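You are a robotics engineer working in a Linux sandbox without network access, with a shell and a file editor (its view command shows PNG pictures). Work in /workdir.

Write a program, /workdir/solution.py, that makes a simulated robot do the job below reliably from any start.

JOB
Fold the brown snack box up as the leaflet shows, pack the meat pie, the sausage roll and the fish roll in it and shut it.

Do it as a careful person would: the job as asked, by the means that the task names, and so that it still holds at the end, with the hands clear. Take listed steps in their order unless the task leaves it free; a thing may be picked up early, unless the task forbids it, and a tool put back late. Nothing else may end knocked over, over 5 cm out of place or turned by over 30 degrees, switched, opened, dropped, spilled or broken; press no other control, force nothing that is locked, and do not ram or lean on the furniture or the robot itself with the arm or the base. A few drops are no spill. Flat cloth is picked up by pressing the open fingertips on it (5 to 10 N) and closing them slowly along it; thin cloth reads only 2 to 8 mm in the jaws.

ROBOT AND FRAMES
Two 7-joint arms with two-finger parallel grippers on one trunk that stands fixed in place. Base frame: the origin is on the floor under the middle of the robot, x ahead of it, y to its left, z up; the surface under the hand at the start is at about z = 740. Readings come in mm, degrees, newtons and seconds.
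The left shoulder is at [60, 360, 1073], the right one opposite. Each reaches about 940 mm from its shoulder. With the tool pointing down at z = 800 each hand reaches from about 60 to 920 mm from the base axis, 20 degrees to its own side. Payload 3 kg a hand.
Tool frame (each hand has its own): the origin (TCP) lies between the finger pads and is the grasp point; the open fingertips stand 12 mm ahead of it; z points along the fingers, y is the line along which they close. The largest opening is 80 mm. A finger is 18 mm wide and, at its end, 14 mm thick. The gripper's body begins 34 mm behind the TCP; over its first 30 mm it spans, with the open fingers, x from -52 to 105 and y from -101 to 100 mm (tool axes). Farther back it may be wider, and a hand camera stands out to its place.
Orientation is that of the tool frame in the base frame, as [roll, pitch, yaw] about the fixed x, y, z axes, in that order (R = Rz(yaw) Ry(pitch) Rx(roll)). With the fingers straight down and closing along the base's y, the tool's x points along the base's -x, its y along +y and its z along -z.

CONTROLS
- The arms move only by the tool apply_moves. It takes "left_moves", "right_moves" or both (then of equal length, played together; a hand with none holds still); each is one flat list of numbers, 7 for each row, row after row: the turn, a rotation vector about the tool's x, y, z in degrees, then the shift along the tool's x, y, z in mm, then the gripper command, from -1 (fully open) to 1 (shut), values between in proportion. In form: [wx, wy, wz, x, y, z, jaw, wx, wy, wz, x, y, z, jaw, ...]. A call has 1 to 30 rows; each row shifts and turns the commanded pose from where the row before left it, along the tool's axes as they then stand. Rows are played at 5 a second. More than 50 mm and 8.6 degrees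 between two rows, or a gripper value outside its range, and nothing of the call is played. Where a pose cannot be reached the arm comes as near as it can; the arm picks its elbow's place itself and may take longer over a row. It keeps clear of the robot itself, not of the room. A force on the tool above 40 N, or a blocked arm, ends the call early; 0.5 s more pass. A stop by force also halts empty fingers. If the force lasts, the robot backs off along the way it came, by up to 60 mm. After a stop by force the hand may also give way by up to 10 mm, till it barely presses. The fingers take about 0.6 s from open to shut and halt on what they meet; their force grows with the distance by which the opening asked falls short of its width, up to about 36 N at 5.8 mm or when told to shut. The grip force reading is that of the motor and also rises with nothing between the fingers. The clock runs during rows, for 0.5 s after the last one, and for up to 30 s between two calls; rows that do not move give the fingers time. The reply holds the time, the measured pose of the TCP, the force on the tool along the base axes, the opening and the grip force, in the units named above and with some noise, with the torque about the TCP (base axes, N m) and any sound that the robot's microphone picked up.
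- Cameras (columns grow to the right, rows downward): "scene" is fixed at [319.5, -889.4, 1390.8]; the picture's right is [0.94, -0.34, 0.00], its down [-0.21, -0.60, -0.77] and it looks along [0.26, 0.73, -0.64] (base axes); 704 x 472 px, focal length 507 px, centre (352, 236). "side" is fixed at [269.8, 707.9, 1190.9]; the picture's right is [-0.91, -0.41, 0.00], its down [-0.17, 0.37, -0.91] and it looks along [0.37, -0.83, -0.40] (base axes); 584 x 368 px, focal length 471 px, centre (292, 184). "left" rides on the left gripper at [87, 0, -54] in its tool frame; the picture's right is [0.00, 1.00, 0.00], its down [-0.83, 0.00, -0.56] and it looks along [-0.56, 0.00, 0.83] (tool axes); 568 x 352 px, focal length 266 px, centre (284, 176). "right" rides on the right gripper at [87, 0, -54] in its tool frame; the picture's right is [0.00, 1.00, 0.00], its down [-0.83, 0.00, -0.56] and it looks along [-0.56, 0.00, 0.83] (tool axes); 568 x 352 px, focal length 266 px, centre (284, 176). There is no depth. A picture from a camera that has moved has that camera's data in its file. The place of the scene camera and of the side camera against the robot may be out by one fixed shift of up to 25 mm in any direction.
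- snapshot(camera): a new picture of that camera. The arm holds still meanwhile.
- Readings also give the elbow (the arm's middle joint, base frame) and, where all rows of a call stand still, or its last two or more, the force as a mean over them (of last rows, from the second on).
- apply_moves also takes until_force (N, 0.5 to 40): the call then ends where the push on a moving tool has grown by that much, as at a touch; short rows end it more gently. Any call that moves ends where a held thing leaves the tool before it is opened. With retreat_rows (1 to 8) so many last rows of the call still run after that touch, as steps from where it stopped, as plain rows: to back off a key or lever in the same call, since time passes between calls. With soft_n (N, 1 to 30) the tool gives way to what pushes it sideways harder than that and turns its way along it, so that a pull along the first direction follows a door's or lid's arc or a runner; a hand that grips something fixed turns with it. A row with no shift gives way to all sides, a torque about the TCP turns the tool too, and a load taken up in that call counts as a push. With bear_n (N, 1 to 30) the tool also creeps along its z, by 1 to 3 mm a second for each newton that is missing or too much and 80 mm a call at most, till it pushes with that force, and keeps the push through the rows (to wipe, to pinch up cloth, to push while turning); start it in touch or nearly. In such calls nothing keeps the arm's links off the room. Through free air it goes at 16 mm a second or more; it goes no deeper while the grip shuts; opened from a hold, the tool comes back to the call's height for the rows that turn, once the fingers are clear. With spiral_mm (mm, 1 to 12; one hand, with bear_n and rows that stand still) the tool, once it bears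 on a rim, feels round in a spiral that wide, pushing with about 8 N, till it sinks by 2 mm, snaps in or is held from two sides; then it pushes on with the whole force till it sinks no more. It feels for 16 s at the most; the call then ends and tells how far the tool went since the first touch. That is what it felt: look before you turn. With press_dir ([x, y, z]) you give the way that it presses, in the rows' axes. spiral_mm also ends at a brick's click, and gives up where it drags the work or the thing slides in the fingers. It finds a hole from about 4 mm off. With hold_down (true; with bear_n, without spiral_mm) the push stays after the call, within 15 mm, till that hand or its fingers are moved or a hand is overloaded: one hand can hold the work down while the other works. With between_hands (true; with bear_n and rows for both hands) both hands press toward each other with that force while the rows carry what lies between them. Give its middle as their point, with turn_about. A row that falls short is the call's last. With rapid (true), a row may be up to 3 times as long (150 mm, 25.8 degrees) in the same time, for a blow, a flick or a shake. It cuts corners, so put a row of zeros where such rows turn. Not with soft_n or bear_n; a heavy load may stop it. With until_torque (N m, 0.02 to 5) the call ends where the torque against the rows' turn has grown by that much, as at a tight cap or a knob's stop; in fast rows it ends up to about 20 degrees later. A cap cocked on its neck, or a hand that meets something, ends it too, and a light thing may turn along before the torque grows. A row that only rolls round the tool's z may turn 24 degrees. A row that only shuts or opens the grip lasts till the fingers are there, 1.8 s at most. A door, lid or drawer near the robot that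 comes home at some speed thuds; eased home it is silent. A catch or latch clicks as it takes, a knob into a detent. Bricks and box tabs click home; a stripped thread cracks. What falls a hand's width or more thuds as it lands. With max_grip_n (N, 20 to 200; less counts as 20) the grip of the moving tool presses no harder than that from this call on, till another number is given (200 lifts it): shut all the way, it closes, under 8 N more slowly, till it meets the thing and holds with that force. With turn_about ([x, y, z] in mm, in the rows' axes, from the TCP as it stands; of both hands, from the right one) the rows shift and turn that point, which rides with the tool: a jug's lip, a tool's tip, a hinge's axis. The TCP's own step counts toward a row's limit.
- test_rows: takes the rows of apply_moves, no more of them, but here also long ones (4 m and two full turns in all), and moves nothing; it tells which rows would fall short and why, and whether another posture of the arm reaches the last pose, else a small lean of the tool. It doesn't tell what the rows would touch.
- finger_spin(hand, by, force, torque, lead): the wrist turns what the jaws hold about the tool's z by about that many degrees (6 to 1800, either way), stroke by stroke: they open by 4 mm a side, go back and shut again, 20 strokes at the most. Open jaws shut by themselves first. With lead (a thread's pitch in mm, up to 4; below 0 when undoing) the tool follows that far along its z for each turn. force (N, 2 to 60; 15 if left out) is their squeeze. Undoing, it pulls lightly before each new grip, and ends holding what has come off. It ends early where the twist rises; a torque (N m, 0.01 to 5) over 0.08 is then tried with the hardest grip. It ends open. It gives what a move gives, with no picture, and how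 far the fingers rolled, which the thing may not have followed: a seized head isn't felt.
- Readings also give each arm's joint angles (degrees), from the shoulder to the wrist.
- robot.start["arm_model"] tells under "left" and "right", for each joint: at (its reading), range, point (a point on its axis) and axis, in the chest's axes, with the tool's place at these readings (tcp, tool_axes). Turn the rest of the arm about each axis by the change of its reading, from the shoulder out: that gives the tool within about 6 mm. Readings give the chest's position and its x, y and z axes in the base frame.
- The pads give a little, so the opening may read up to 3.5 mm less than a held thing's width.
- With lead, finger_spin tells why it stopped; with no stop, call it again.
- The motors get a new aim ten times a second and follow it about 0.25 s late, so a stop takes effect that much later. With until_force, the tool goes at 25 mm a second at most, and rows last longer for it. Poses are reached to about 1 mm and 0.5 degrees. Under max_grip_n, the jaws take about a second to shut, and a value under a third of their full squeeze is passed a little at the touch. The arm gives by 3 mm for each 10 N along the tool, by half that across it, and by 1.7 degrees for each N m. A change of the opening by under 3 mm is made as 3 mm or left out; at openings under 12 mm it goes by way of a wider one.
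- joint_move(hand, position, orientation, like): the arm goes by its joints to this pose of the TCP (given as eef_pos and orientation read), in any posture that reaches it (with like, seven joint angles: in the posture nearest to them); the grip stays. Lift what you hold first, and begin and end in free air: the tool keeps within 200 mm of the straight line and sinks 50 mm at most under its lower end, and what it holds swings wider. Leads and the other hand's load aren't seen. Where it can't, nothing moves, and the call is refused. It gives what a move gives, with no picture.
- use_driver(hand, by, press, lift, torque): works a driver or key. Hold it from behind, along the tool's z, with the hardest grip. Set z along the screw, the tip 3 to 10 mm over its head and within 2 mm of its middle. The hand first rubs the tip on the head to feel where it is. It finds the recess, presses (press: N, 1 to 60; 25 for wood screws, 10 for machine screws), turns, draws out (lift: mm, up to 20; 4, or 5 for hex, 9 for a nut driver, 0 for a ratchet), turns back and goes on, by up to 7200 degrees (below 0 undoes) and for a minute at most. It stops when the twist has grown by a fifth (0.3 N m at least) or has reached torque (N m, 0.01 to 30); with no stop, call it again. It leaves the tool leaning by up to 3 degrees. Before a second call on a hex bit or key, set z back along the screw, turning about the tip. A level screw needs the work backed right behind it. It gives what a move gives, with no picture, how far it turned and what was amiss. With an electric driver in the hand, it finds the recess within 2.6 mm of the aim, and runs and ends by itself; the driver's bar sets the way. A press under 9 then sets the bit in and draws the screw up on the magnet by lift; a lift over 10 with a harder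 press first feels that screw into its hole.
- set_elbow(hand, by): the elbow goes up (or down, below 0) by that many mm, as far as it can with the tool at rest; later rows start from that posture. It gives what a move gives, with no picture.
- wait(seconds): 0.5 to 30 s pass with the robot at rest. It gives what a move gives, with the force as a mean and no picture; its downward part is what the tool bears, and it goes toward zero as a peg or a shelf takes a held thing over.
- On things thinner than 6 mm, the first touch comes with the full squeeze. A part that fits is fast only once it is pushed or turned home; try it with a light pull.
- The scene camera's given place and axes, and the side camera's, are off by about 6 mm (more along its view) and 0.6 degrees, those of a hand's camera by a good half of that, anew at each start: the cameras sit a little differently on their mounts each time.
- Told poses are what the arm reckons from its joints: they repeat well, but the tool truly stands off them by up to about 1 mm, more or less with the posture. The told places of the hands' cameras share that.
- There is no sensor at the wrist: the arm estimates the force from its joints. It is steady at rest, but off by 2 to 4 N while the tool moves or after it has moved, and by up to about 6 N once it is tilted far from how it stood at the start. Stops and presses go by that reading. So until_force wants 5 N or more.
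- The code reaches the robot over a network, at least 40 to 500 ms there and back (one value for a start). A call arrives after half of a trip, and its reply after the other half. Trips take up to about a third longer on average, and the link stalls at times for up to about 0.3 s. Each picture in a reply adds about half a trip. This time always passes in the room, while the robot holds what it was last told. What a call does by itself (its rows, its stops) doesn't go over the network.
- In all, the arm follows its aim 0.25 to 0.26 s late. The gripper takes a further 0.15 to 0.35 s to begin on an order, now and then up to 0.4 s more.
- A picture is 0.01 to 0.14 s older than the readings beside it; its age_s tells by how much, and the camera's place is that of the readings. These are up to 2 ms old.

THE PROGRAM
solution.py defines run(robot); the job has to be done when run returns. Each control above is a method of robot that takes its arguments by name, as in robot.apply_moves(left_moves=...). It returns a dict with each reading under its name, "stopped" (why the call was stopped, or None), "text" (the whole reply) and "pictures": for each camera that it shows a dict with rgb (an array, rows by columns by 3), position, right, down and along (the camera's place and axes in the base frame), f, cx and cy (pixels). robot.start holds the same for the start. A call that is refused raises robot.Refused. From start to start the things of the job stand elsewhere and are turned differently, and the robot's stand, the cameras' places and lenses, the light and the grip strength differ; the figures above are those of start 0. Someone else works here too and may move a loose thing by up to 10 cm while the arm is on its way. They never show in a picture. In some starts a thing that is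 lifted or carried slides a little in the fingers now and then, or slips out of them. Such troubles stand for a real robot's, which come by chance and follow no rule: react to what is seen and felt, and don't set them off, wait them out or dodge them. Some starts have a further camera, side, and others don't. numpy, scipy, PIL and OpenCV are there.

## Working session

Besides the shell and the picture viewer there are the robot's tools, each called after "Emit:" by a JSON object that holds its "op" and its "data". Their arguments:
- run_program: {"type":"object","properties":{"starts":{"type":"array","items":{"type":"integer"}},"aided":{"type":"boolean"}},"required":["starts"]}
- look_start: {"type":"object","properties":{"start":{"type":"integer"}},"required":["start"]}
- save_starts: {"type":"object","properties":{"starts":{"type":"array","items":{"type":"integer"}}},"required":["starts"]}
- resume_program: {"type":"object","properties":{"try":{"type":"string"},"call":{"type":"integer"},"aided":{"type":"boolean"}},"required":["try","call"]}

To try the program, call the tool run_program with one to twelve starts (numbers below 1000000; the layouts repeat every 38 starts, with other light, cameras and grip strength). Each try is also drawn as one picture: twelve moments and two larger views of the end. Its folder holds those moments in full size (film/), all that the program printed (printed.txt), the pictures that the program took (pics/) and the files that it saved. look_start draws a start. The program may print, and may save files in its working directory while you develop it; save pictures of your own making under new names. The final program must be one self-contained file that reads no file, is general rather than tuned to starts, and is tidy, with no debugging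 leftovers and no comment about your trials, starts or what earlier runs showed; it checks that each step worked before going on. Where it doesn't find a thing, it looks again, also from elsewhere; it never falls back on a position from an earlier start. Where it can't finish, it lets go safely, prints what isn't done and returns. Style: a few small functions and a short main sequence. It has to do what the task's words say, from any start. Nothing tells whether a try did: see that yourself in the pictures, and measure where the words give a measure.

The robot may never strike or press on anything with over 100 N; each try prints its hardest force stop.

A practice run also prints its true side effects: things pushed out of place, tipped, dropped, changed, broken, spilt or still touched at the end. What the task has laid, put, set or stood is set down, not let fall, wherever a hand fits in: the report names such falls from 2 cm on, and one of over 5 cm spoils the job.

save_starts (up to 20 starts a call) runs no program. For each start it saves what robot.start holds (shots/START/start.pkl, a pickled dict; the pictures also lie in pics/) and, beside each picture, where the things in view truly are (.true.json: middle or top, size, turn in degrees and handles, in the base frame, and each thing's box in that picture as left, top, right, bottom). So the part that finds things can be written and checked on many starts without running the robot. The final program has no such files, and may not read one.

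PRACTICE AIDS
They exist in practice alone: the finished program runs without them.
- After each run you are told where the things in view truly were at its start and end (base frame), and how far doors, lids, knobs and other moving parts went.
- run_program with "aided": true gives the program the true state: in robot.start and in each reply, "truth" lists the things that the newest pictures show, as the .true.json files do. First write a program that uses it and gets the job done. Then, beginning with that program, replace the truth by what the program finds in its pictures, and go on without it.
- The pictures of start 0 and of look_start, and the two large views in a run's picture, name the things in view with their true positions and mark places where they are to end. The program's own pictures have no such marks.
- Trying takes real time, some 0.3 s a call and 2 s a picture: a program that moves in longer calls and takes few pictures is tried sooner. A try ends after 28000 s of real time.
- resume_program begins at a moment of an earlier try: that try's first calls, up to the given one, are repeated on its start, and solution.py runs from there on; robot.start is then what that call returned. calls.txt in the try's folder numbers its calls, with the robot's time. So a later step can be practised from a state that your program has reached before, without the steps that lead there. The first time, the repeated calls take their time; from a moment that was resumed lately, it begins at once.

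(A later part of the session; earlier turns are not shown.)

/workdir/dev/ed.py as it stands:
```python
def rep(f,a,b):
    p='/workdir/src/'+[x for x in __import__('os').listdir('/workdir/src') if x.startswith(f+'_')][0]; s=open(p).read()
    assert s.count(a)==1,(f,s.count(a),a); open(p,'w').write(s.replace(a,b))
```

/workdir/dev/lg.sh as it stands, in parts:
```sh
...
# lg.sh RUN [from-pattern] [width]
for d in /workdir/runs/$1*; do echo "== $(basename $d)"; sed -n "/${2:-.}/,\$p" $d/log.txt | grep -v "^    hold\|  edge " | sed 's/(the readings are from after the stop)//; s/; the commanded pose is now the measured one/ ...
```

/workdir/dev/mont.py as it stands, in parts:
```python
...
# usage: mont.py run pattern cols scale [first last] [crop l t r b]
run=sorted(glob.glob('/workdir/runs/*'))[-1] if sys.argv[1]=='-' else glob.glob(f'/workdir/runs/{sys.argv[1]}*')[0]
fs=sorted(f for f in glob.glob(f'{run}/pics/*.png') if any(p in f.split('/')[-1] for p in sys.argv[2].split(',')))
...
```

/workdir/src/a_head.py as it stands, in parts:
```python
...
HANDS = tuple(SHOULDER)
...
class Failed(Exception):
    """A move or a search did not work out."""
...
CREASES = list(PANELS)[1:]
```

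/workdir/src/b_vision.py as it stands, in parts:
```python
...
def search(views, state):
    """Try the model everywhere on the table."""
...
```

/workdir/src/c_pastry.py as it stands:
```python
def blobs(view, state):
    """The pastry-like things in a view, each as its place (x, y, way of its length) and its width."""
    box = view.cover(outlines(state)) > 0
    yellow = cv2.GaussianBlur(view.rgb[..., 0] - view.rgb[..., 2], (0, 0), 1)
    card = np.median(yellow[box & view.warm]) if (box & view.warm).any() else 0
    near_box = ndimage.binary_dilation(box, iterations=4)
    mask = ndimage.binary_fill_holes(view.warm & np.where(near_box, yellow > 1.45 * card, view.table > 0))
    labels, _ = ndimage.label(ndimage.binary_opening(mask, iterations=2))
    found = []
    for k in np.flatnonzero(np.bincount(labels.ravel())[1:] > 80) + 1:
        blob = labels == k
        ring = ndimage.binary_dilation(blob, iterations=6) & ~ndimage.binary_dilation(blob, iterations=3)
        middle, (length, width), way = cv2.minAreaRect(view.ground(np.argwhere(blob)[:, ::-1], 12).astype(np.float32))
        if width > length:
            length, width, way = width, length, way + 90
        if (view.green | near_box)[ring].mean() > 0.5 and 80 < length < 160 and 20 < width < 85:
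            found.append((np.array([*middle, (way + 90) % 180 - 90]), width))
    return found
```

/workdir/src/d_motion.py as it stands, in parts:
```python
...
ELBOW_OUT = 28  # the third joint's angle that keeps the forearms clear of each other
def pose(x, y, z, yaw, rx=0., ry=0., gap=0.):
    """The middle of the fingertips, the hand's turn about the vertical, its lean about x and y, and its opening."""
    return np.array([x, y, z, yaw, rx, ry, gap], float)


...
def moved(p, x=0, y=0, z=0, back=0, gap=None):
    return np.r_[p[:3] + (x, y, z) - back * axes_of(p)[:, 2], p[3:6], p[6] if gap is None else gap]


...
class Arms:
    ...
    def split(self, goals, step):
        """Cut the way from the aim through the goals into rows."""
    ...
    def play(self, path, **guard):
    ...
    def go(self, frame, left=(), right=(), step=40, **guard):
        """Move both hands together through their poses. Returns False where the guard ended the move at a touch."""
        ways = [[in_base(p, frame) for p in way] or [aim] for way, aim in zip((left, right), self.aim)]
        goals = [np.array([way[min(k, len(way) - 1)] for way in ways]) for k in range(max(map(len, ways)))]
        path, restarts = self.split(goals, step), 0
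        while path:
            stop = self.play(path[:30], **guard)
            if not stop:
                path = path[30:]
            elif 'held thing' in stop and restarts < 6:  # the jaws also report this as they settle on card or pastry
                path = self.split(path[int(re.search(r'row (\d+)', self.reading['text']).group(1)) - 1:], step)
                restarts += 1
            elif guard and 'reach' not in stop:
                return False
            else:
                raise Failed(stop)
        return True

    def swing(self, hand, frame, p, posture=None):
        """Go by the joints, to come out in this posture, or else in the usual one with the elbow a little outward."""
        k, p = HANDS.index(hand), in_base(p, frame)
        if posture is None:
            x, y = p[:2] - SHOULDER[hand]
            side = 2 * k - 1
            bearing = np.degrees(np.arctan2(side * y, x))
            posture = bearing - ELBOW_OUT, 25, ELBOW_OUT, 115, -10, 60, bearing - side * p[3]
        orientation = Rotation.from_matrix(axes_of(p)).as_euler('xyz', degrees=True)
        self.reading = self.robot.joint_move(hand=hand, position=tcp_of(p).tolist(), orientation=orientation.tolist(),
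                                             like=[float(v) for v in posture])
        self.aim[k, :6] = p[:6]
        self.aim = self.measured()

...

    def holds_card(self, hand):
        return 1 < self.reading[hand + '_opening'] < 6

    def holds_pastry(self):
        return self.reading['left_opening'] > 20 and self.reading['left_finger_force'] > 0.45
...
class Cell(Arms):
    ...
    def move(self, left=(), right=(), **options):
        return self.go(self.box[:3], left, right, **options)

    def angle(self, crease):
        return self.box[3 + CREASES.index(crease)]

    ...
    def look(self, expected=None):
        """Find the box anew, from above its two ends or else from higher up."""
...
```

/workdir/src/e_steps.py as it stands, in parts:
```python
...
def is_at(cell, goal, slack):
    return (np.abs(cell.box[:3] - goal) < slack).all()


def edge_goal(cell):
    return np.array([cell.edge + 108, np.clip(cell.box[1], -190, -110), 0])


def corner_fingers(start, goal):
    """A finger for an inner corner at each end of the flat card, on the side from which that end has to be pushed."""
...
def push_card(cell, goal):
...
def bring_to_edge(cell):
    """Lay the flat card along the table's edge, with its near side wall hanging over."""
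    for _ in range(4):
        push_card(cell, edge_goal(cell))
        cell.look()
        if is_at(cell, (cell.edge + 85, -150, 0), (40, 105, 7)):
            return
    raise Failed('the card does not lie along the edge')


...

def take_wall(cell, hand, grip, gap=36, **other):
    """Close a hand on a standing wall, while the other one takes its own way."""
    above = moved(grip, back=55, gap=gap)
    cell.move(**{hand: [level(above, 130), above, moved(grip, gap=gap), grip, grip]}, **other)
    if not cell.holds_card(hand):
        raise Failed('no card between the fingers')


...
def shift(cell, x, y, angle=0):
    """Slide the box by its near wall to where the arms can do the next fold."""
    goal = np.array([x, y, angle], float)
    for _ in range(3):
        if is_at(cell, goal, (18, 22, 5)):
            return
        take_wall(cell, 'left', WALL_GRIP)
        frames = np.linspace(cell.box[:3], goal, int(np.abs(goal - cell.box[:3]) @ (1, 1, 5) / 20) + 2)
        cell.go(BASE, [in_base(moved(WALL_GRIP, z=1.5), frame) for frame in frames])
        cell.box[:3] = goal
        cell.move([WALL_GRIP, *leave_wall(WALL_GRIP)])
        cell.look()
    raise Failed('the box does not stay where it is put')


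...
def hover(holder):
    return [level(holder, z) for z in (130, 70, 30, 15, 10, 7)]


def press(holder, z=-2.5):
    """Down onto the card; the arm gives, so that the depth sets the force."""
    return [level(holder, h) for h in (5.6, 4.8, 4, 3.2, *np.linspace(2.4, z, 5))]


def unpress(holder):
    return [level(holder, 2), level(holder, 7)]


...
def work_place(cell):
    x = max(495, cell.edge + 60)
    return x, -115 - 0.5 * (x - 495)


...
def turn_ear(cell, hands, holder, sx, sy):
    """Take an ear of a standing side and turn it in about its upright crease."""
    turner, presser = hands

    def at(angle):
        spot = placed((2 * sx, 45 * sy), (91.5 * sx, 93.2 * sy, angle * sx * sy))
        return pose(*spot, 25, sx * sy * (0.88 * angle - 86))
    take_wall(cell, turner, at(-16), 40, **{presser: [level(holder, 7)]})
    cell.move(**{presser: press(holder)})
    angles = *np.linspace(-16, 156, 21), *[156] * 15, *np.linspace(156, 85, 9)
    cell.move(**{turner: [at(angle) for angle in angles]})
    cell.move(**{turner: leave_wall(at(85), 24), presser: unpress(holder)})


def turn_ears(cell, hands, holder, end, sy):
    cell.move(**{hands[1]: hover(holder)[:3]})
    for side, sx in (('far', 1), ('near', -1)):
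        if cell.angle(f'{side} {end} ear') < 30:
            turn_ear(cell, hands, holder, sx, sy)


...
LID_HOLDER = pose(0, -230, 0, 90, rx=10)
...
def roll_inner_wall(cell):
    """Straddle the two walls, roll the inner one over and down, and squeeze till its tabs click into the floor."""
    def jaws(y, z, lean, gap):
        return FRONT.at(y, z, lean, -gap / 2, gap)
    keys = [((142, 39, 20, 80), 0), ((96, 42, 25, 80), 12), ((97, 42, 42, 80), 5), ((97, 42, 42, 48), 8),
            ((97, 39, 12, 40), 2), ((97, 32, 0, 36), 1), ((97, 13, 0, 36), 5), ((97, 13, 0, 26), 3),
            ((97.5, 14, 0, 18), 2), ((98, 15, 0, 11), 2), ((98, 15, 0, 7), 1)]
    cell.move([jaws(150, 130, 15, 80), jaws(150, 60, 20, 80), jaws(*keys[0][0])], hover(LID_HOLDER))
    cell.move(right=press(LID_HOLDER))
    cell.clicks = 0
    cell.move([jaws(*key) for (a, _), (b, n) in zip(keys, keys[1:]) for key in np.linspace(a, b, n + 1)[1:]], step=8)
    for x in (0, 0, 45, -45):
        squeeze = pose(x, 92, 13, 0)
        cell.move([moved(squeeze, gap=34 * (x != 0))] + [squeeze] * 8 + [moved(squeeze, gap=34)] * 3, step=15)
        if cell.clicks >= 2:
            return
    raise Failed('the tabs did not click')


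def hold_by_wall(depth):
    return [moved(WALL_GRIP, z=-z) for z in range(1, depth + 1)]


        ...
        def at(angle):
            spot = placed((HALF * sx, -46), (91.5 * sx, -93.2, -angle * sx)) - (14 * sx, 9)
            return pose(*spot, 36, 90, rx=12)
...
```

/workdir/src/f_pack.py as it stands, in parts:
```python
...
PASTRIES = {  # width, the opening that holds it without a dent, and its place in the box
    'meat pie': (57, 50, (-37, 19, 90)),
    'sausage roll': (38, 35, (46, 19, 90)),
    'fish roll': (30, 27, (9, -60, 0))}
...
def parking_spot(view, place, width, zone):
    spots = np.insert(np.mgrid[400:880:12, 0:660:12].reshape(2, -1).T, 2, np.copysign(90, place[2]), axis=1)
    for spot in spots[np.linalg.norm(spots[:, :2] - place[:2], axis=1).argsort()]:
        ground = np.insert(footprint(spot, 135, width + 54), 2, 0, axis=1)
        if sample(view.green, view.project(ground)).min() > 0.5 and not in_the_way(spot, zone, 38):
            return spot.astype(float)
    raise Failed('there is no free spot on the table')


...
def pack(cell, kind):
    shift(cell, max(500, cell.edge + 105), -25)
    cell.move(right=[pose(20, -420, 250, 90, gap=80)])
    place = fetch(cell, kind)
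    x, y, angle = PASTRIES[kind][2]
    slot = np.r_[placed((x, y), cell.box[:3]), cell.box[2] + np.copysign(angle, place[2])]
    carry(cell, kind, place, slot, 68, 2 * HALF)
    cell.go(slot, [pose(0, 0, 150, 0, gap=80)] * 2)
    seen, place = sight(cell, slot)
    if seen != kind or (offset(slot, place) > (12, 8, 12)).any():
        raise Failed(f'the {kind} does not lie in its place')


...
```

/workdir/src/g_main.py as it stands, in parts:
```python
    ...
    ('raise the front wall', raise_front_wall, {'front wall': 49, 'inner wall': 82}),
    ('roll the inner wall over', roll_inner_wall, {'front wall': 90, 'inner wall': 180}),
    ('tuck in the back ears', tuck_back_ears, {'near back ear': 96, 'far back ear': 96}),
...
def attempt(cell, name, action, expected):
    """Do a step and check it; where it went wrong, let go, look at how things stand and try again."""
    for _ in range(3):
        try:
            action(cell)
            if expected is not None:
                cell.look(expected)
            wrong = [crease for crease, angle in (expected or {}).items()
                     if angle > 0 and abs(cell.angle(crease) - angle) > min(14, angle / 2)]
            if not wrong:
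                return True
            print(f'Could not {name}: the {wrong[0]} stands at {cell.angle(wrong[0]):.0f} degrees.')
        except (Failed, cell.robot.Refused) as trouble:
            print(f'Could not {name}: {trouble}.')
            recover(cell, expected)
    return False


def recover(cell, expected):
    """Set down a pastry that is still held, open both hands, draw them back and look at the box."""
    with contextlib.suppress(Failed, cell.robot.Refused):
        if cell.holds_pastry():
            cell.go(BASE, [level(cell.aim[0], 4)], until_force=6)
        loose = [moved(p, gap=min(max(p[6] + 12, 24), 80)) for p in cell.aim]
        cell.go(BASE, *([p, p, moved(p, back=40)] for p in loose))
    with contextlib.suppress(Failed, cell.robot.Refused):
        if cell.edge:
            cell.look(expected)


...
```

```bash
cd /workdir; cat dev/mock.py
```

```text
# offline: kinematic mock with saved pictures, to catch code errors
import pickle,sys,numpy as np
src=''.join(open(f).read() for f in sorted(__import__('glob').glob('/workdir/src/[a-y]*.py'))); exec(src)
class Mock:
    class Refused(Exception): pass
    def __init__(s,start):
        s.start=pickle.load(open(f'/workdir/shots/{start}/start.pkl','rb')); s.t=0; s.log=[]
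        s.P={h:(Rotation.from_euler('xyz',s.start[h+'_orientation'],degrees=True).as_matrix(),np.array(s.start[h+'_eef_pos'],float)) for h in HANDS}
    def reply(s):
        r={'stopped':None,'text':'heard: click, click','clock':s.t}
        for h in HANDS: r.update({h+'_eef_pos':s.P[h][1].tolist(),h+'_orientation':Rotation.from_matrix(s.P[h][0]).as_euler('xyz',degrees=True).tolist(),h+'_opening':2.7,h+'_finger_force':2})
        return r
    def apply_moves(s,left_moves,right_moves,**k):
        for h,m in zip(HANDS,(left_moves,right_moves)):
            m=np.reshape(m,(-1,7)); assert len(m)<=30
            for r in m:
                assert np.linalg.norm(r[:3])<8.6 and np.linalg.norm(r[3:6])<50,r
                R,p=s.P[h]; s.P[h]=(R@turn(*r[:3]),p+R@r[3:6]); s.log.append((STEP,h,*s.P[h]))
        s.t+=0.2*len(m)+0.75; return s.reply()
    def joint_move(s,hand,position,orientation,like):
        s.P[hand]=(Rotation.from_euler('xyz',orientation,degrees=True).as_matrix(),np.array(position)); s.t+=5; return s.reply()
def play(edge,box):
    global STEP
    m=Mock(18); c=Cell(m); c.edge=edge; c.box[:3]=box
    def look(expected=None):
        c.rise(130); c.go(BASE,*([within_reach(h,in_base(HOME[h],c.box[:3]))]*2 for h in HANDS))
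        for k,v in (expected or {}).items(): c.box[3+CREASES.index(k)]=v
    c.look=look; out=[]
    for STEP,act,exp in STEPS[2:]:
        t=m.t; n=len(m.log)
        if 'pack' in STEP: shift(c,max(500,c.edge+105),-25); continue
        if act is bring_to_edge: g=edge_goal(c); push_card(c,g); c.box[:3]=g
        else: act(c)
        look(exp); d={}
        for h in HANDS:
            w=[np.linalg.norm(p-207*R[:,2]-[*SHOULDER[h],1073]) for _,k,R,p in m.log[n:] if k==h]; d[h]=(round(min(w)),round(max(w)))
        out.append(f'{STEP[:26]:26} {m.t-t:4.0f}s {d["left"]} {d["right"]}')
    out.append(f'{m.t:.0f}'); return out
if __name__=='__main__':
    for a,b,c in zip(play(380,(546,-108,0)),play(514,(677,-123,16)),play(380,(562,-247,0))): print(a,'|',b[26:],'|',c[26:])
    sys.path.insert(0,'/workdir/dev'); from lay import layout
    E=[int(l.split()[2]) for l in open('/workdir/dev/edges.txt')]; n=[]
    for s in range(38):
        T=layout(s); c=Cell(Mock(18)); c.edge=max(E[s],380); B=T['brown snack box']; c.box[:3]=*B['centre'][:2],B['yaw']%360-180
        z=work_zone(c); n.append(sum(bool(in_the_way(np.r_[T[k]['centre'][:2],T[k]['yaw']],z,18)) for k in PASTRIES))
    print(n,np.mean(n))
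```

```bash
cd /workdir; python - <<'EOF'
exec(open('/workdir/dev/ed.py').read())
rep('d',"""        path, restarts = self.split(goals, step), 0
        while path:
            stop = self.play(path[:30], **guard)
            if not stop:
                path = path[30:]
            elif 'held thing' in stop and restarts < 6:  # the jaws also report this as they settle on card or pastry
                path = self.split(path[int(re.search(r'row (\\d+)', self.reading['text']).group(1)) - 1:], step)
                restarts += 1
""","""        path, restarts = self.split(goals, step), 0
        # Jaws that settle on something report a lost hold, and a hand that only holds the card down may feel a jolt.
        passing = ['held thing'] + [f'({hand} hand): the force' for hand, way in zip(HANDS, (left, right)) if not way]
        while path:
            stop = self.play(path[:30], **guard)
            if not stop:
                path = path[30:]
            elif any(reason in stop for reason in passing) and restarts < 6:
                path = self.split(path[int(re.search(r'row (\\d+)', stop).group(1)) - 1:], step)
                restarts += 1 if 'held thing' in stop else 3
""")
rep('d',"""            bearing = np.degrees(np.arctan2(side * y, x))
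            posture = bearing - ELBOW_OUT, 25, ELBOW_OUT, 115, -10, 60, bearing - side * p[3]
""","""            bearing, stoop = np.degrees(np.arctan2(side * y, x)), 0.16 * (np.hypot(x, y) - 480)
            posture = bearing - ELBOW_OUT, stoop, ELBOW_OUT, 135 - stoop, -stoop / 2, 50, bearing - side * p[3]
""")
rep('e',"""def edge_goal(cell):
    return np.array([cell.edge + 108, np.clip(cell.box[1], -190, -110), 0])


""","")
rep('e',"""    for _ in range(4):
        push_card(cell, edge_goal(cell))
        cell.look()
        if is_at(cell, (cell.edge + 85, -150, 0), (40, 105, 7)):
""","""    goal = np.array([cell.edge + 108, -115, 0])
    for _ in range(5):
        push_card(cell, goal)
        cell.look()
        if is_at(cell, goal - (20, 0, 0), (37, 30, 6)):
""")
rep('e',"if is_at(cell, goal, (18, 22, 5)):","if is_at(cell, goal, (12, 22, 4)):")
rep('e',"""    x = max(495, cell.edge + 60)
    return x, -115 - 0.5 * (x - 495)
""","""    x = max(495, cell.edge + 40)
    return x, -115 - 0.9 * (x - 495)
""")
rep('e',"""        return pose(*spot, 25, sx * sy * (0.88 * angle - 86))
""","""        yaw = sx * sy * np.interp(angle, (-16, 20, 156), (-90, -68, 51))
        return pose(*spot, 25, yaw - 180 * (sx < 0 < sy))  # the left wrist has more room turned the other way round
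""")
rep('e',"""    angles = *np.linspace(-16, 156, 21), *[156] * 15, *np.linspace(156, 85, 9)
    cell.move(**{turner: [at(angle) for angle in angles]})
""","""    angles = *np.linspace(-16, 156, 21), *[156] * 15, *np.linspace(156, 85, 9)
    cell.move(**{turner: [at(angle) for angle in angles]})
    expect_card(cell, turner)
""")
rep('e',"""    if not cell.holds_card(hand):
        raise Failed('no card between the fingers')
""","""    expect_card(cell, hand)
""")
rep('e',"""def take_wall(""","""def expect_card(cell, hand):
    if not 1 < cell.reading[hand + '_opening'] < 6:
        raise Failed('no card between the fingers')


def take_wall(""")
rep('d',"""    def holds_card(self, hand):
        return 1 < self.reading[hand + '_opening'] < 6

""","")
rep('e',"""        if cell.angle(f'{side} {end} ear') < 30:
            turn_ear(cell, hands, holder, sx, sy)
""","""        ear = 3 + CREASES.index(f'{side} {end} ear')
        if cell.box[ear] < 60:
            turn_ear(cell, hands, holder, sx, sy)
            cell.box[ear] = 80
""")
s=open('/workdir/src/e_steps.py').read()
a=s.index("    keys = [((142, 39"); b=s.index('def hold_by_wall')
s=s[:a]+'''    keys = [((142, 39, 20, 80), 0), ((96, 42, 25, 80), 12), ((97, 42, 42, 80), 5), ((97, 42, 42, 48), 8),
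            ((97, 39, 12, 40), 2), ((97, 32, 0, 36), 1), ((97, 13, 0, 36), 5), ((97, 13, 0, 26), 3)]
    cell.move([jaws(150, 130, 15, 80), jaws(150, 60, 20, 80), jaws(*keys[0][0])], hover(LID_HOLDER))
    cell.move(right=press(LID_HOLDER))
    cell.clicks = 0
    cell.move([jaws(*key) for (a, _), (b, n) in zip(keys, keys[1:]) for key in np.linspace(a, b, n + 1)[1:]], step=8)
    cell.move([pose(0, 92, 14, 0, gap=gap) for gap in (26, 26, 22, 18, 14, 11, 7)], unpress(LID_HOLDER))
    for x in (0, 45, -45):
        squeeze = pose(x, 92, 13, 0)
        cell.move([moved(squeeze, gap=34 * (x != 0))] + [squeeze] * 8 + [moved(squeeze, gap=34)] * 3, step=15)
        if cell.clicks >= 2:
            break


'''+s[b:]
open('/workdir/src/e_steps.py','w').write(s)
rep('c',"(way + 90) % 180 - 90","(way + 135) % 180 - 135")
rep('f',"2, np.copysign(90, place[2]), axis=1)","2, -90, axis=1)")
rep('f',"cell.box[2] + np.copysign(angle, place[2])]","cell.box[2] + angle]")
rep('f',"(-37, 19, 90)","(-37, 19, -90)"); rep('f',"(46, 19, 90)","(46, 19, -90)")
rep('g',"{'front wall': 90, 'inner wall': 180})","""{'front wall': 90, 'inner wall': 180, 'near side': 90, 'far side': 90,
                                                   'near front ear': 90, 'far front ear': 90})""")
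rep('g',"""            recover(cell, expected)
""","""            recover(cell)
""")
rep('g',"def recover(cell, expected):","def recover(cell):")
rep('g',"""        if cell.edge:
            cell.look(expected)
""","""        if cell.edge:
            cell.look()
""")
EOF
sed -n '/def roll_inner/,/def hold_by/p' src/e_steps.py | head -12; python mk.py tries=2
```

```text
def roll_inner_wall(cell):
    """Straddle the two walls, roll the inner one over and down, and squeeze till its tabs click into the floor."""
    def jaws(y, z, lean, gap):
        return FRONT.at(y, z, lean, -gap / 2, gap)
    keys = [((142, 39, 20, 80), 0), ((96, 42, 25, 80), 12), ((97, 42, 42, 80), 5), ((97, 42, 42, 48), 8),
            ((97, 39, 12, 40), 2), ((97, 32, 0, 36), 1), ((97, 13, 0, 36), 5), ((97, 13, 0, 26), 3)]
    cell.move([jaws(150, 130, 15, 80), jaws(150, 60, 20, 80), jaws(*keys[0][0])], hover(LID_HOLDER))
    cell.move(right=press(LID_HOLDER))
    cell.clicks = 0
    cell.move([jaws(*key) for (a, _), (b, n) in zip(keys, keys[1:]) for key in np.linspace(a, b, n + 1)[1:]], step=8)
    cell.move([pose(0, 92, 14, 0, gap=gap) for gap in (26, 26, 22, 18, 14, 11, 7)], unpress(LID_HOLDER))
    for x in (0, 45, -45):
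1119 lines
```

Emit:
{"op": "run_program", "data": {"starts": [34,31,22,27], "aided": true}}

```text
start 34: the program ran to its end; ended at 502 s after 209 calls; force stops 0; side effects: none; picture: runs/087_start34/film.png
truly, at the start (base frame, mm): brown snack box middle [677.0, -123.0, 741.0], turned -164.0 degrees; meat pie middle [612.0, 270.0, 753.0], turned 49.0 degrees; brown snack box inside top [677.0, -125.0, 743.0], turned -164.0 degrees; sausage roll middle [723.0, 307.0, 753.0], turned 81.0 degrees; fish roll middle [796.0, 133.0, 752.0], turned 22.0 degrees; brown snack box right side middle [563.0, -156.0, 741.0], turned to 0.0 degrees (shut 90.0, open 0.0); brown snack box right back ear middle [597.0, -274.0, 741.0], turned to 0.0 degrees (shut 90.0, open 0.0); brown snack box right front ear middle [530.0, -38.0, 741.0], turned to -0.0 degrees (shut 90.0, open 0.0); brown snack box back wall middle [711.0, -242.0, 741.0], turned to -0.0 degrees (shut 90.0, open 0.0); brown snack box front wall middle [643.0, -5.0, 741.0], turned to -0.0 degrees (shut 90.0, open 0.0); brown snack box right lid wing middle [640.0, -388.0, 741.0], turned to 0.0 degrees (shut 90.0, open 0.0); brown snack box wall top middle [635.0, 24.0, 741.0], turned to -0.0 degrees (shut 90.0, open 0.0); brown snack box inner wall middle [626.0, 52.0, 741.0], turned to -0.0 degrees (shut 90.0, open 0.0); brown snack box lid middle [743.0, -355.0, 741.0], turned to 0.0 degrees (shut 90.0, open 0.0); brown snack box left side middle [790.0, -91.0, 741.0], turned to 0.0 degrees (shut 90.0, open 0.0); brown snack box left back ear middle [824.0, -209.0, 741.0], turned to 0.0 degrees (shut 90.0, open 0.0)
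truly, at the end (base frame, mm): brown snack box middle [329.0, -220.0, 59.0], turned 12.0 degrees; meat pie middle [612.0, 270.0, 753.0], turned 49.0 degrees; brown snack box inside top [330.0, -222.0, 57.0], turned 12.0 degrees; sausage roll middle [723.0, 307.0, 753.0], turned 81.0 degrees; fish roll middle [808.0, 253.0, 752.0], turned -90.0 degrees
truly, parts that move: brown snack box right side turns from 90 (shut) to 0 (open) degrees: 0 at the start, 0 to 145.3 on the way, 88.6 at the end; brown snack box right back ear turns from 90 (shut) to 0 (open) degrees: 0 at the start, -24.8 to 140.8 on the way, 77.3 at the end; brown snack box right front ear turns from 90 (shut) to 0 (open) degrees: -0 at the start, -24.9 to 143.4 on the way, 89.5 at the end; brown snack box back wall turns from 90 (shut) to 0 (open) degrees: -0 at the start, -2.9 to 12.9 on the way, -0 at the end; brown snack box front wall turns from 90 (shut) to 0 (open) degrees: -0 at the start, -3 to 92.3 on the way, 88.2 at the end; brown snack box right lid wing turns from 90 (shut) to 0 (open) degrees: 0 at the start, 0 to 0 on the way, 0 at the end; brown snack box wall top turns from 90 (shut) to 0 (open) degrees: -0 at the start, -0 to 144 on the way, 83.3 at the end; brown snack box inner wall turns from 90 (shut) to 0 (open) degrees: -0 at the start, -10 to 69.9 on the way, 69.4 at the end
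Could not roll the inner wall over: the box is not to be seen.
Could not roll the inner wall over: the box is not to be seen.

start 31: the program ran to its end; ended at 509 s after 205 calls; force stops 0; side effects: none; picture: runs/087_start31/film.png
truly, at the start (base frame, mm): brown snack box middle [652.0, -130.0, 741.0], turned 179.0 degrees; meat pie middle [750.0, 296.0, 753.0], turned 159.0 degrees; brown snack box inside top [652.0, -131.0, 743.0], turned 179.0 degrees; sausage roll middle [712.0, 181.0, 753.0], turned -138.0 degrees; fish roll middle [858.0, 128.0, 752.0], turned -159.0 degrees; brown snack box back wall middle [649.0, -253.0, 741.0], turned to -0.0 degrees (shut 90.0, open 0.0); brown snack box lid middle [647.0, -371.0, 741.0], turned to 0.0 degrees (shut 90.0, open 0.0); brown snack box right back ear middle [531.0, -250.0, 741.0], turned to 0.0 degrees (shut 90.0, open 0.0); brown snack box left back ear middle [767.0, -254.0, 741.0], turned to 0.0 degrees (shut 90.0, open 0.0); brown snack box right lid wing middle [539.0, -373.0, 741.0], turned to 0.0 degrees (shut 90.0, open 0.0); brown snack box left lid wing middle [755.0, -376.0, 741.0], turned to 0.0 degrees (shut 90.0, open 0.0); brown snack box right side middle [533.0, -128.0, 741.0], turned to -0.0 degrees (shut 90.0, open 0.0); brown snack box left side middle [770.0, -132.0, 741.0], turned to 0.0 degrees (shut 90.0, open 0.0); brown snack box lid flap middle [645.0, -484.0, 741.0], turned to 0.0 degrees (shut 90.0, open 0.0); brown snack box front wall middle [654.0, -6.0, 741.0], turned to -0.0 degrees (shut 90.0, open 0.0); brown snack box right front ear middle [536.0, -5.0, 741.0], turned to -0.0 degrees (shut 90.0, open 0.0)
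truly, at the end (base frame, mm): brown snack box middle [338.0, -229.0, 59.0], turned 2.0 degrees; meat pie middle [750.0, 296.0, 753.0], turned 159.0 degrees; brown snack box inside top [338.0, -230.0, 58.0], turned 2.0 degrees; sausage roll middle [639.0, 253.0, 753.0], turned 90.0 degrees; fish roll middle [820.0, 398.0, 752.0], turned 90.0 degrees
truly, parts that move: brown snack box back wall turns from 90 (shut) to 0 (open) degrees: -0 at the start, -2.8 to 11.8 on the way, -0 at the end; brown snack box lid turns from 90 (shut) to 0 (open) degrees: 0 at the start, -1.5 to 5.3 on the way, -0 at the end; brown snack box right back ear turns from 90 (shut) to 0 (open) degrees: 0 at the start, -25.1 to 139.2 on the way, 78.4 at the end; brown snack box left back ear turns from 90 (shut) to 0 (open) degrees: 0 at the start, -28.7 to 139.6 on the way, 76.9 at the end; brown snack box right lid wing turns from 90 (shut) to 0 (open) degrees: 0 at the start, 0 to 0 on the way, -0 at the end; brown snack box left lid wing turns from 90 (shut) to 0 (open) degrees: 0 at the start, 0 to 3.6 on the way, 1.2 at the end; brown snack box right side turns from 90 (shut) to 0 (open) degrees: -0 at the start, -0 to 145.4 on the way, 90 at the end; brown snack box left side turns from 90 (shut) to 0 (open) degrees: 0 at the start, 0 to 147.2 on the way, 86 at the end
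Could not roll the inner wall over: the box is not to be seen.
Could not roll the inner wall over: it found no way there; nothing moved.

start 22: the program ran to its end; ended at 881 s after 352 calls; force stops 3, the hardest at 40 N; side effects: none; picture: runs/087_start22/film.png
truly, at the start (base frame, mm): brown snack box middle [562.0, -247.0, 741.0], turned 180.0 degrees; meat pie middle [485.0, 56.0, 753.0], turned -116.0 degrees; brown snack box inside top [562.0, -249.0, 743.0], turned 180.0 degrees; sausage roll middle [729.0, 5.0, 753.0], turned 107.0 degrees; fish roll middle [621.0, 63.0, 752.0], turned -106.0 degrees; brown snack box back wall middle [562.0, -371.0, 741.0], turned to -0.0 degrees (shut 90.0, open 0.0); brown snack box right side middle [444.0, -247.0, 741.0], turned to 0.0 degrees (shut 90.0, open 0.0); brown snack box right back ear middle [444.0, -370.0, 741.0], turned to 0.0 degrees (shut 90.0, open 0.0); brown snack box left side middle [681.0, -248.0, 741.0], turned to 0.0 degrees (shut 90.0, open 0.0); brown snack box left back ear middle [680.0, -370.0, 741.0], turned to 0.0 degrees (shut 90.0, open 0.0); brown snack box inner wall middle [563.0, -65.0, 741.0], turned to -0.0 degrees (shut 90.0, open 0.0); brown snack box lid middle [562.0, -489.0, 741.0], turned to 0.0 degrees (shut 90.0, open 0.0); brown snack box front wall middle [563.0, -124.0, 741.0], turned to -0.0 degrees (shut 90.0, open 0.0); brown snack box wall top middle [563.0, -94.0, 741.0], turned to -0.0 degrees (shut 90.0, open 0.0); brown snack box right lid wing middle [454.0, -492.0, 741.0], turned to 0.0 degrees (shut 90.0, open 0.0); brown snack box right front ear middle [445.0, -124.0, 741.0], turned to -0.0 degrees (shut 90.0, open 0.0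)
truly, at the end (base frame, mm): brown snack box middle [501.0, -18.0, 741.0], turned 180.0 degrees; meat pie middle [464.0, -1.0, 756.0], turned -90.0 degrees; brown snack box inside top [501.0, -20.0, 743.0], turned 180.0 degrees; sausage roll middle [547.0, 2.0, 756.0], turned 90.0 degrees; fish roll middle [503.0, -80.0, 755.0], turned 0.0 degrees; brown snack box wall top middle [501.0, 75.0, 795.0], turned to 85.8 degrees (shut 90.0, open 0.0); brown snack box right front ear middle [439.0, 76.0, 768.0], turned to 89.6 degrees (shut 90.0, open 0.0); brown snack box front wall middle [501.0, 79.0, 768.0], turned to 89.5 degrees (shut 90.0, open 0.0); brown snack box inner wall middle [501.0, 72.0, 769.0], turned to 93.9 degrees (shut 90.0, open 0.0); brown snack box lid flap middle [501.0, 67.0, 770.0], turned to 86.3 degrees (shut 90.0, open 0.0); brown snack box right lid wing middle [416.0, -22.0, 772.0], turned to 94.7 degrees (shut 90.0, open 0.0); brown snack box right side middle [409.0, -18.0, 768.0], turned to 89.6 degrees (shut 90.0, open 0.0); brown snack box lid middle [501.0, -25.0, 793.0], turned to 93.0 degrees (shut 90.0, open 0.0); brown snack box left front ear middle [564.0, 75.0, 768.0], turned to 89.6 degrees (shut 90.0, open 0.0); brown snack box back wall middle [501.0, -116.0, 768.0], turned to 87.8 degrees (shut 90.0, open 0.0); brown snack box left back ear middle [563.0, -111.0, 768.0], turned to 91.2 degrees (shut 90.0, open 0.0)
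truly, parts that move: brown snack box back wall turns from 90 (shut) to 0 (open) degrees: -0 at the start, -2.8 to 90.6 on the way, 87.8 at the end; brown snack box right side turns from 90 (shut) to 0 (open) degrees: 0 at the start, 0 to 148.4 on the way, 89.6 at the end; brown snack box right back ear turns from 90 (shut) to 0 (open) degrees: 0 at the start, -34 to 166.4 on the way, 91.1 at the end; brown snack box left side turns from 90 (shut) to 0 (open) degrees: 0 at the start, 0 to 149.1 on the way, 89.7 at the end; brown snack box left back ear turns from 90 (shut) to 0 (open) degrees: 0 at the start, -36.5 to 166.7 on the way, 91.2 at the end; brown snack box inner wall turns from 90 (shut) to 0 (open) degrees: -0 at the start, -10.6 to 95.5 on the way, 93.9 at the end; brown snack box lid turns from 90 (shut) to 0 (open) degrees: 0 at the start, -2 to 93 on the way, 93 at the end; brown snack box front wall turns from 90 (shut) to 0 (open) degrees: -0 at the start, -1.7 to 91.9 on the way, 89.5 at the end
The box is folded, packed and shut.

start 27: the program ran to its end; ended at 356 s after 145 calls; force stops 3, the hardest at 50 N; side effects: none; picture: runs/087_start27/film.png
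truly, at the start (base frame, mm): brown snack box middle [569.0, -95.0, 741.0], turned -150.0 degrees; meat pie middle [422.0, 224.0, 753.0], turned 30.0 degrees; brown snack box inside top [570.0, -96.0, 743.0], turned -150.0 degrees; sausage roll middle [735.0, 234.0, 753.0], turned 107.0 degrees; fish roll middle [578.0, 320.0, 752.0], turned 176.0 degrees; brown snack box left back ear middle [732.0, -143.0, 741.0], turned to 0.0 degrees (shut 90.0, open 0.0); brown snack box left side middle [672.0, -36.0, 741.0], turned to 0.0 degrees (shut 90.0, open 0.0); brown snack box back wall middle [630.0, -202.0, 741.0], turned to -0.0 degrees (shut 90.0, open 0.0); brown snack box left lid wing middle [784.0, -254.0, 741.0], turned to 0.0 degrees (shut 90.0, open 0.0); brown snack box lid middle [688.0, -304.0, 741.0], turned to 0.0 degrees (shut 90.0, open 0.0); leaflet middle [941.0, -103.0, 873.0], turned -83.0 degrees; brown snack box left front ear middle [611.0, 70.0, 741.0], turned to -0.0 degrees (shut 90.0, open 0.0); brown snack box right back ear middle [527.0, -260.0, 741.0], turned to 0.0 degrees (shut 90.0, open 0.0); brown snack box right side middle [466.0, -153.0, 741.0], turned to 0.0 degrees (shut 90.0, open 0.0); brown snack box front wall middle [508.0, 13.0, 741.0], turned to -0.0 degrees (shut 90.0, open 0.0); brown snack box wall top middle [493.0, 38.0, 741.0], turned to -0.0 degrees (shut 90.0, open 0.0)
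truly, at the end (base frame, mm): brown snack box middle [488.0, -154.0, 741.0], turned -176.0 degrees; meat pie middle [422.0, 224.0, 753.0], turned 30.0 degrees; brown snack box inside top [488.0, -155.0, 743.0], turned -176.0 degrees; sausage roll middle [735.0, 234.0, 753.0], turned 107.0 degrees; fish roll middle [578.0, 320.0, 752.0], turned 176.0 degrees; brown snack box inner wall middle [482.0, -54.0, 796.0], turned to 32.6 degrees (shut 90.0, open 0.0); brown snack box wall top middle [480.0, -27.0, 786.0], turned to 78.5 degrees (shut 90.0, open 0.0); brown snack box right front ear middle [418.0, -62.0, 770.0], turned to 84.6 degrees (shut 90.0, open 0.0); brown snack box front wall middle [481.0, -41.0, 763.0], turned to 52.0 degrees (shut 90.0, open 0.0); brown snack box lid middle [503.0, -394.0, 741.0], turned to 0.0 degrees (shut 90.0, open 0.0); brown snack box right side middle [395.0, -159.0, 768.0], turned to 86.4 degrees (shut 90.0, open 0.0); brown snack box left front ear middle [546.0, -54.0, 770.0], turned to 84.6 degrees (shut 90.0, open 0.0); brown snack box left lid wing middle [610.0, -391.0, 742.0], turned to 1.2 degrees (shut 90.0, open 0.0); brown snack box lid flap middle [510.0, -508.0, 742.0], turned to 0.4 degrees (shut 90.0, open 0.0); brown snack box left back ear middle [558.0, -249.0, 770.0], turned to 77.9 degrees (shut 90.0, open 0.0); brown snack box right lid wing middle [395.0, -405.0, 742.0], turned to 0.3 degrees (shut 90.0, open 0.0)
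truly, parts that move: brown snack box left back ear turns from 90 (shut) to 0 (open) degrees: 0 at the start, -27.9 to 141 on the way, 77.9 at the end; brown snack box left side turns from 90 (shut) to 0 (open) degrees: 0 at the start, 0 to 146.8 on the way, 86 at the end; brown snack box back wall turns from 90 (shut) to 0 (open) degrees: -0 at the start, -2.8 to 13.4 on the way, -0 at the end; brown snack box left lid wing turns from 90 (shut) to 0 (open) degrees: 0 at the start, 0 to 4.2 on the way, 1.2 at the end; brown snack box lid turns from 90 (shut) to 0 (open) degrees: 0 at the start, -1.5 to 6.2 on the way, 0 at the end; brown snack box left front ear turns from 90 (shut) to 0 (open) degrees: -0 at the start, -27.9 to 141.3 on the way, 84.6 at the end; brown snack box right back ear turns from 90 (shut) to 0 (open) degrees: 0 at the start, -34.7 to 142.5 on the way, 79.3 at the end; brown snack box right side turns from 90 (shut) to 0 (open) degrees: 0 at the start, 0 to 148.6 on the way, 86.4 at the end
Could not roll the inner wall over: stopped in row 3 (left hand): the force on the tool passed its limit at 40 N (the readings are from after the stop); the commanded pose is now the measured one.
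Could not roll the inner wall over: stopped in row 14 (left hand): the force on the tool passed its limit at 50 N (the readings are from after the stop); the commanded pose is now the measured one.
```

```bash
cd /workdir; cat > dev/lg.py <<'EOF'
import sys,glob,re
# lg.py RUN [from] [mode: s = short]
for d in sorted(glob.glob(f'/workdir/runs/{sys.argv[1]}*')):
    L=open(d+'/log.txt').read().split('\n'); frm=sys.argv[2] if len(sys.argv)>2 else ''; mode=sys.argv[3] if len(sys.argv)>3 else ''
    print('==',d.split('/')[-1],[l[:12] for l in L if l.startswith('  edge')][:1]); on=False; prev={}
    for l in L:
        on=on or frm in l
        if ' look ' in l:
            t=dict(re.findall(r'(\w+)=(-?\d+/\S+)',l))
            for k,v in t.items():
                e,tr=v.split('/')
                if k in prev and abs(int(e)-prev[k])<=2 and (tr=='?' or abs(int(e)-int(tr))<=4): l=l.replace(f' {k}={v}','')
                prev[k]=int(e)
        if not on or l.startswith('  edge') or l.startswith('    hold') and 'h' not in mode: continue
        if 's' in mode and (('sight' in l and 'None' not in l) or 'held thing' in l or l.endswith('|')): continue
        if l.startswith('  FAILED') and ('row' in l): l=l[:8]
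        l=re.sub(r' +',' ',l).replace('(the readings are from after the stop)','').replace('; the commanded pose is now the measured one','').replace('out of reach, approached as far as the arm can','OOR').replace('the force on the tool passed its limit at','LIMIT')
        print(l[:290],end='\n' if l[:1]!='[' else ' ')
EOF
python dev/lg.py 087 "lay the" s
```

```text
== 087_start22 ['  edge 380.6']
[125] lay the card along the edge  [148] look [ 488.7 -121.9 -0.1] err [ 0.9 -2.5 0. ] n=236 q3 24 23
[148] fold up the near side  [181] look [ 492.5 -122.5 1.3] err [ 0.9 -2.9 -0.1] n=264 ns=84/85 nfe=-15/-15 nbe=-16/-15 q3 36 23
[181] loosen the crease of the inner wall  [207] look [ 492.3 -122.7 1.2] err [ 0.4 -3. -0.1] n=273 iw=18/16 q3 37 18
[207] fold up the far side  [235] look [ 492.3 -122.3 1.4] err [ 0.2 -2.8 0.1] n=270 fs=19/? q3 30 20
 [265] look [ 491.5 -123.1 0.8] err [ 0.3 -3.3 0. ] n=256 fs=85/? ffe=-16/-15 fbe=-15/-15 q3 27 21
[265] turn in the front ears  [279.6] L 71,53,25,51,0,0,0 e -21,36,1 F 1,1,0 2.6/37 q 43,-4,3,47 | R 0,-180,-2,90,0,0,0 e 0,-4,6 F -2,1,1 0.0/28 q -10,12,-27,-63 | stopped in row 17 (right hand): LIMIT 40 N 
 [300.5] L -71,53,25,-231,0,0,0 e 8,-1,2 F 0,-1,0 2.6/36 q 12,36,-44,-142 | R 0,-180,-2,90,0,0,0 e 0,5,6 F 0,2,0 0.0/0 q -9,12,-28,-62 | stopped in row 22 (right hand): LIMIT 40 N 
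 [314] look [ 485.5 -128. 3.1] err [ 0.9 -2.9 -0.1] n=208 nfe=80/80 ffe=79/76 q3 30 21
[314] turn in the back ears  [350.8] L 0,134,-1,-90,-10,0,0 e -1,-4,6 F 0,2,1 9.9/0 q 21,16,-5,-48 | R -71,-53,25,51,0,0,0 e 5,3,3 F -1,2,3 2.3/37 q -7,25,-39,5 | stopped in row 22 (left hand): LIMIT 40 N 
 [366] look [ 474.9 -134.7 0.1] err [ 1.1 -2.9 0.1] n=211 nbe=80/? fbe=80/76 q3 29 23
[366] fold the inner wall  [394] look [ 476. -133.6 -0.1] err [ 1.8 -1.8 -0.2] n=251 iw=85/83 q3 21 24
[394] raise the front wall  [422] look [ 474.7 -137.1 -0.2] err [ 1. -2.8 -0.1] n=224 fwl=48/50 iw=80/77 fs=82/? q3 22 23
[422] roll the inner wall over  [453.1] L 45,92,13,0,0,0,34 e 1,1,0 F -1,1,0 33.9/0 q 46,-5,6,37 | R 0,-230,9,90,10,0,0 e 0,0,-1 F 0,0,-1 0.0/18 q -26,21,10,-106 | heard: click, click
 [460] look [ 518.6 -140.4 -0.4] err [-0.2 -2.2 -0.2] n=390 fwl=88/90 iw=177/179 ns=89/89 nfe=84/90 fs=89/? ffe=83/90 q3 23 26
[460] tuck in the back ears  [473] look [559.3 -10.9 -0.1] err [-0.5 -2.1 -0.1] n=436 nfe=84/90 ffe=83/90 q3 33 36
 [507] look [557.9 -11.2 -0. ] err [-0.3 -1.4 0.4] n=417 nfe=85/90 nbe=96/? ffe=83/90 fbe=96/95 q3 32 41
[507] raise the back wall  [546] look [557.5 -10.2 0.1] err [-0.4 -1.5 0.1] n=397 bw=22/22 nfe=85/90 ffe=83/90 q3 33 32
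[546] fold the near wing  [562] look [496.2 -1. 36.1] err [-0.5 -2. 0.1] n=304 nfe=85/90 ffe=83/90 q3 20 23
 [613] look [496.2 -0.4 36.3] err [-0.8 -2.4 0.1] n=315 nw=97/95 nfe=85/90 ffe=83/90 q3 22 23
[613] fold the far wing  [631] look [499.3 -24.4 0.3] err [-0.5 -1.4 0.3] n=354 nfe=84/90 ffe=83/90 q3 25 19
 [676] look [498.4 -23.9 0.3] err [-0.8 -1.6 0.3] n=343 nfe=84/90 fw=97/96 ffe=83/90 q3 27 25
[676] fold the flap  [713] look [498.1 -23.1 0.4] err [-0.5 -1.4 0.1] n=373 fl=57/56 nfe=83/90 ffe=83/90 q3 26 18
[713] pack the meat pie  [742.2] L -37,19,7,-90,0,0,50 e 1,1,1 F 1,1,0 50.5/2 q 24,15,-23,-31 | R 20,-420,250,90,0,0,80 e 0,0,1 F 0,1,0 80.0/0 q -18,8,1,-101 | stopped in row 2 (left hand): the force on the tool changed by as much as was asked; the commanded pose now lies on the row's line, as far along as the to
[746] pack the sausage roll  [782.8] L 46,19,7,-90,0,0,35 e 0,-1,1 F 1,1,0 35.1/2 q 22,15,-20,-39 | R 20,-420,250,90,0,0,80 e 0,0,0 F -1,1,2 80.0/0 q -18,8,1,-101 | stopped in row 2 (left hand): the force on the tool changed by as much as was asked; the commanded pose now lies on the row's line, as far along as the t
[786] pack the fish roll  [829] look [500.8 -21.2 0.2] err [-0.4 -1.2 0.2] n=399 nfe=83/90 ffe=83/90 q3 24 24
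[829] shut the lid  [880] look [501.2 -19.9 -0.1] err [ 0.3 -1.6 -0.1] n=421 bw=86/88 l=91/93 fl=90/86 nfe=82/90 ffe=83/90 fbe=96/91 q3 30 21

== 087_start27 ['  edge 381.7']
[33] lay the card along the edge  [60] look [ 491.9 -107.5 0. ] err [ 1.5 -1.3 -0.1] n=261 q3 31 20
[60] fold up the near side  [93] look [ 495.2 -107.6 1.5] err [ 1.5 -1.5 -0.1] n=278 ns=84/85 nfe=0/-15 nbe=-16/-15 q3 35 19
[93] loosen the crease of the inner wall  [116] look [ 490.7 -106.9 2.1] err [ 1.4 -1.5 -0.1] n=248 iw=15/14 nfe=1/-15 q3 36 21
[116] fold up the far side  [140] look [ 491.7 -106.5 2.1] err [ 1.3 -1.9 0. ] n=271 nfe=1/-15 fs=17/? q3 36 20
 [169] look [ 490.7 -107. 1.7] err [ 1.4 -1.6 0.2] n=254 nfe=1/-15 fs=84/? ffe=-11/-11 fbe=-12/-11 q3 25 23
[169] turn in the front ears  [212] look [ 487.3 -110.1 3.8] err [ 1.9 -1.8 -0.2] n=216 nfe=80/80 ffe=79/77 q3 34 23
[212] turn in the back ears  [258] look [ 482.4 -108.4 3.1] err [ 1.8 -1.8 -0.3] n=212 nbe=80/? fbe=80/78 q3 36 24
[258] fold the inner wall  [284] look [ 483. -107.7 2.9] err [ 1.8 -0.5 -0.1] n=233 iw=83/82 q3 25 24
[284] raise the front wall  [309] look [ 483. -110.6 2.9] err [ 1.8 -2.5 -0.1] n=224 fwl=47/50 fs=81/? q3 19 27
[309] roll the inner wall over  [323.6] L 0,84,13,0,0,0,26 e 1,-4,24 F 0,1,0 36.2/1 q 50,-7,8,40 | R 0,-230,-1,90,10,0,0 e 2,-3,6 F 1,0,2 0.0/28 q -21,19,6,-102 | stopped in row 3 (left hand): LIMIT 40 N 
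 FAILED
 [324.7] L 1,79,4,0,0,0,26 e 0,0,28 F -1,1,2 24.2/2 q 50,-7,8,40 | R 2,-233,5,90,9,0,0 e 0,0,0 F 0,1,1 0.0/28 q -21,19,6,-102 | stopped in row 1 (left hand): the force on the tool changed by as much as was asked; the commanded pose now lies on the row's line, as far along as the tool got
 [332] look [ 486. -127. 3.2] err [ 1.4 -1.9 -0. ] n=226 fwl=50/52 iw=98/110 ns=86/86 fs=86/? ffe=78/84 q3 25 25
 [343.7] L 0,78,38,0,-6,0,36 e 0,-9,30 F 1,1,0 72.0/0 q -15,56,22,2 | R 0,-230,-1,90,10,0,0 e 2,-3,6 F 0,1,1 10.0/0 q -22,18,8,-106 | stopped in row 19 (right hand): LIMIT 40 N 
 [347.0] L 0,84,13,0,0,0,26 e 2,-10,43 F 1,-1,2 36.4/1 q 45,-1,7,41 | R 0,-230,-1,90,10,0,0 e 2,-3,6 F 2,-1,0 0.0/0 q -22,19,9,-107 | stopped in row 14 (left hand): LIMIT 50 N 
 FAILED
 [347.9] L 1,74,6,0,-4,0,26 e 0,0,51 F 1,1,4 26.2/0 q 45,-1,7,41 | R 2,-233,5,90,10,-1,0 e 0,1,0 F 3,0,1 0.0/0 q -22,19,9,-107 | stopped in row 1 (left hand): the force on the tool changed by as much as was asked; the commanded pose now lies on the row's line, as far along as the tool got
 [356] look [ 488.3 -155.3 3.5] err [ 0.6 -1.7 0.2] n=259 iw=98/111 nfe=80/85 ffe=78/85 q3 23 24

== 087_start31 ['  edge 531.2']
[92] lay the card along the edge  [114] look [ 638.8 -121. -0.4] err [ 0.2 -2.7 -0.1] n=246 q3 26 26
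[114] fold up the near side  [148] look [ 645.4 -121.1 1.8] err [ 0.8 -2.9 -0.2] n=273 ns=83/83 nfe=-10/-10 nbe=-9/-10 q3 27 25
[148] loosen the crease of the inner wall  [160] look [ 572.5 -183.5 0.2] err [ 0.9 -2.9 -0.1] n=191 q3 29 22
 [185] look [ 572.3 -184.5 0.2] err [ 0.6 -3.1 -0.1] n=195 iw=18/17 q3 29 17
[185] fold up the far side  [211] look [ 572.8 -184.7 -0.1] err [ 0.6 -3. -0.2] n=193 fs=17/? q3 28 27
 [240] look [ 570.7 -185.6 -1.6] err [ 0.5 -2.9 0. ] n=180 fs=85/? ffe=-12/-12 fbe=-12/-12 q3 28 26
[240] turn in the front ears  [286] look [ 570. -188.4 0.8] err [ 0.7 -2.1 -0.1] n=186 nfe=80/81 ffe=79/77 q3 33 28
[286] turn in the back ears  [335] look [ 560.7 -185.8 1. ] err [ 1. -2.6 -0.1] n=185 nbe=80/? fbe=80/77 q3 32 27
[335] fold the inner wall  [363] look [ 561.3 -185.1 0.9] err [ 1.1 -1.9 -0.3] n=209 iw=85/83 q3 29 26
[363] raise the front wall  [389] look [ 558.7 -188.2 0.8] err [ 0.4 -1.4 0. ] n=191 fwl=47/48 iw=81/80 fs=82/? q3 22 26
[389] roll the inner wall over  [429.8] L -100,150,220,-90,0,0,80 e 0,0,0 F 2,0,0 79.6/0 q 34,12,-3,-42 | R 20,-280,250,90,0,0,80 e 1,0,0 F 2,-1,1 79.6/0 q -39,27,-2,-101 | heard: thud, thud

== 087_start34 ['  edge 530.0']
[62] lay the card along the edge  [83] look [ 638.9 -108.2 0.1] err [-0. -0.8 -0. ] n=257 q3 27 16
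[83] fold up the near side  [116] look [ 645. -109.9 2.3] err [ 0.2 -2.6 -0. ] n=274 ns=82/83 nfe=-10/-10 nbe=-13/-10 q3 31 26
[116] loosen the crease of the inner wall  [128] look [ 569.1 -183. -0.2] err [-0.1 -2.7 -0.2] n=196 q3 32 23
 [152] look [ 566.8 -185.7 -0.1] err [-0.4 -2.4 -0.1] n=196 iw=15/14 q3 32 16
[152] fold up the far side  [178] look [ 565.6 -186.2 0. ] err [-0.3 -2.4 -0. ] n=196 fs=18/? q3 31 16
 [208] look [ 562.9 -187.9 -2.3] err [-0.4 -2.7 -0.1] n=172 fs=84/? ffe=-9/-9 fbe=-9/-9 q3 30 16
[208] turn in the front ears  [254] look [ 557.9 -190. 0.2] err [ 0.2 -2.3 -0.1] n=178 nfe=80/81 ffe=79/76 q3 33 16
[254] turn in the back ears  [302] look [ 553.7 -187.8 1.8] err [ 0.5 -2.6 -0. ] n=185 nbe=80/? fbe=80/79 q3 33 24
[302] fold the inner wall  [329] look [ 554.5 -187.3 1.7] err [ 0.8 -1.7 -0.4] n=210 iw=85/82 q3 27 27
[329] raise the front wall  [354] look [ 554.4 -190.6 1.7] err [-0.4 -1.8 -0.1] n=187 fwl=49/50 iw=79/77 fs=81/? q3 21 26
[354] roll the inner wall over  [391.2] L -45,92,130,0,0,0,34 e -1,-1,0 F 0,1,1 34.6/0 q 49,-3,2,46 | R 0,-230,130,90,10,0,0 e 1,1,0 F 2,0,0 0.0/25 q -40,30,5,-106 | heard: thud
```

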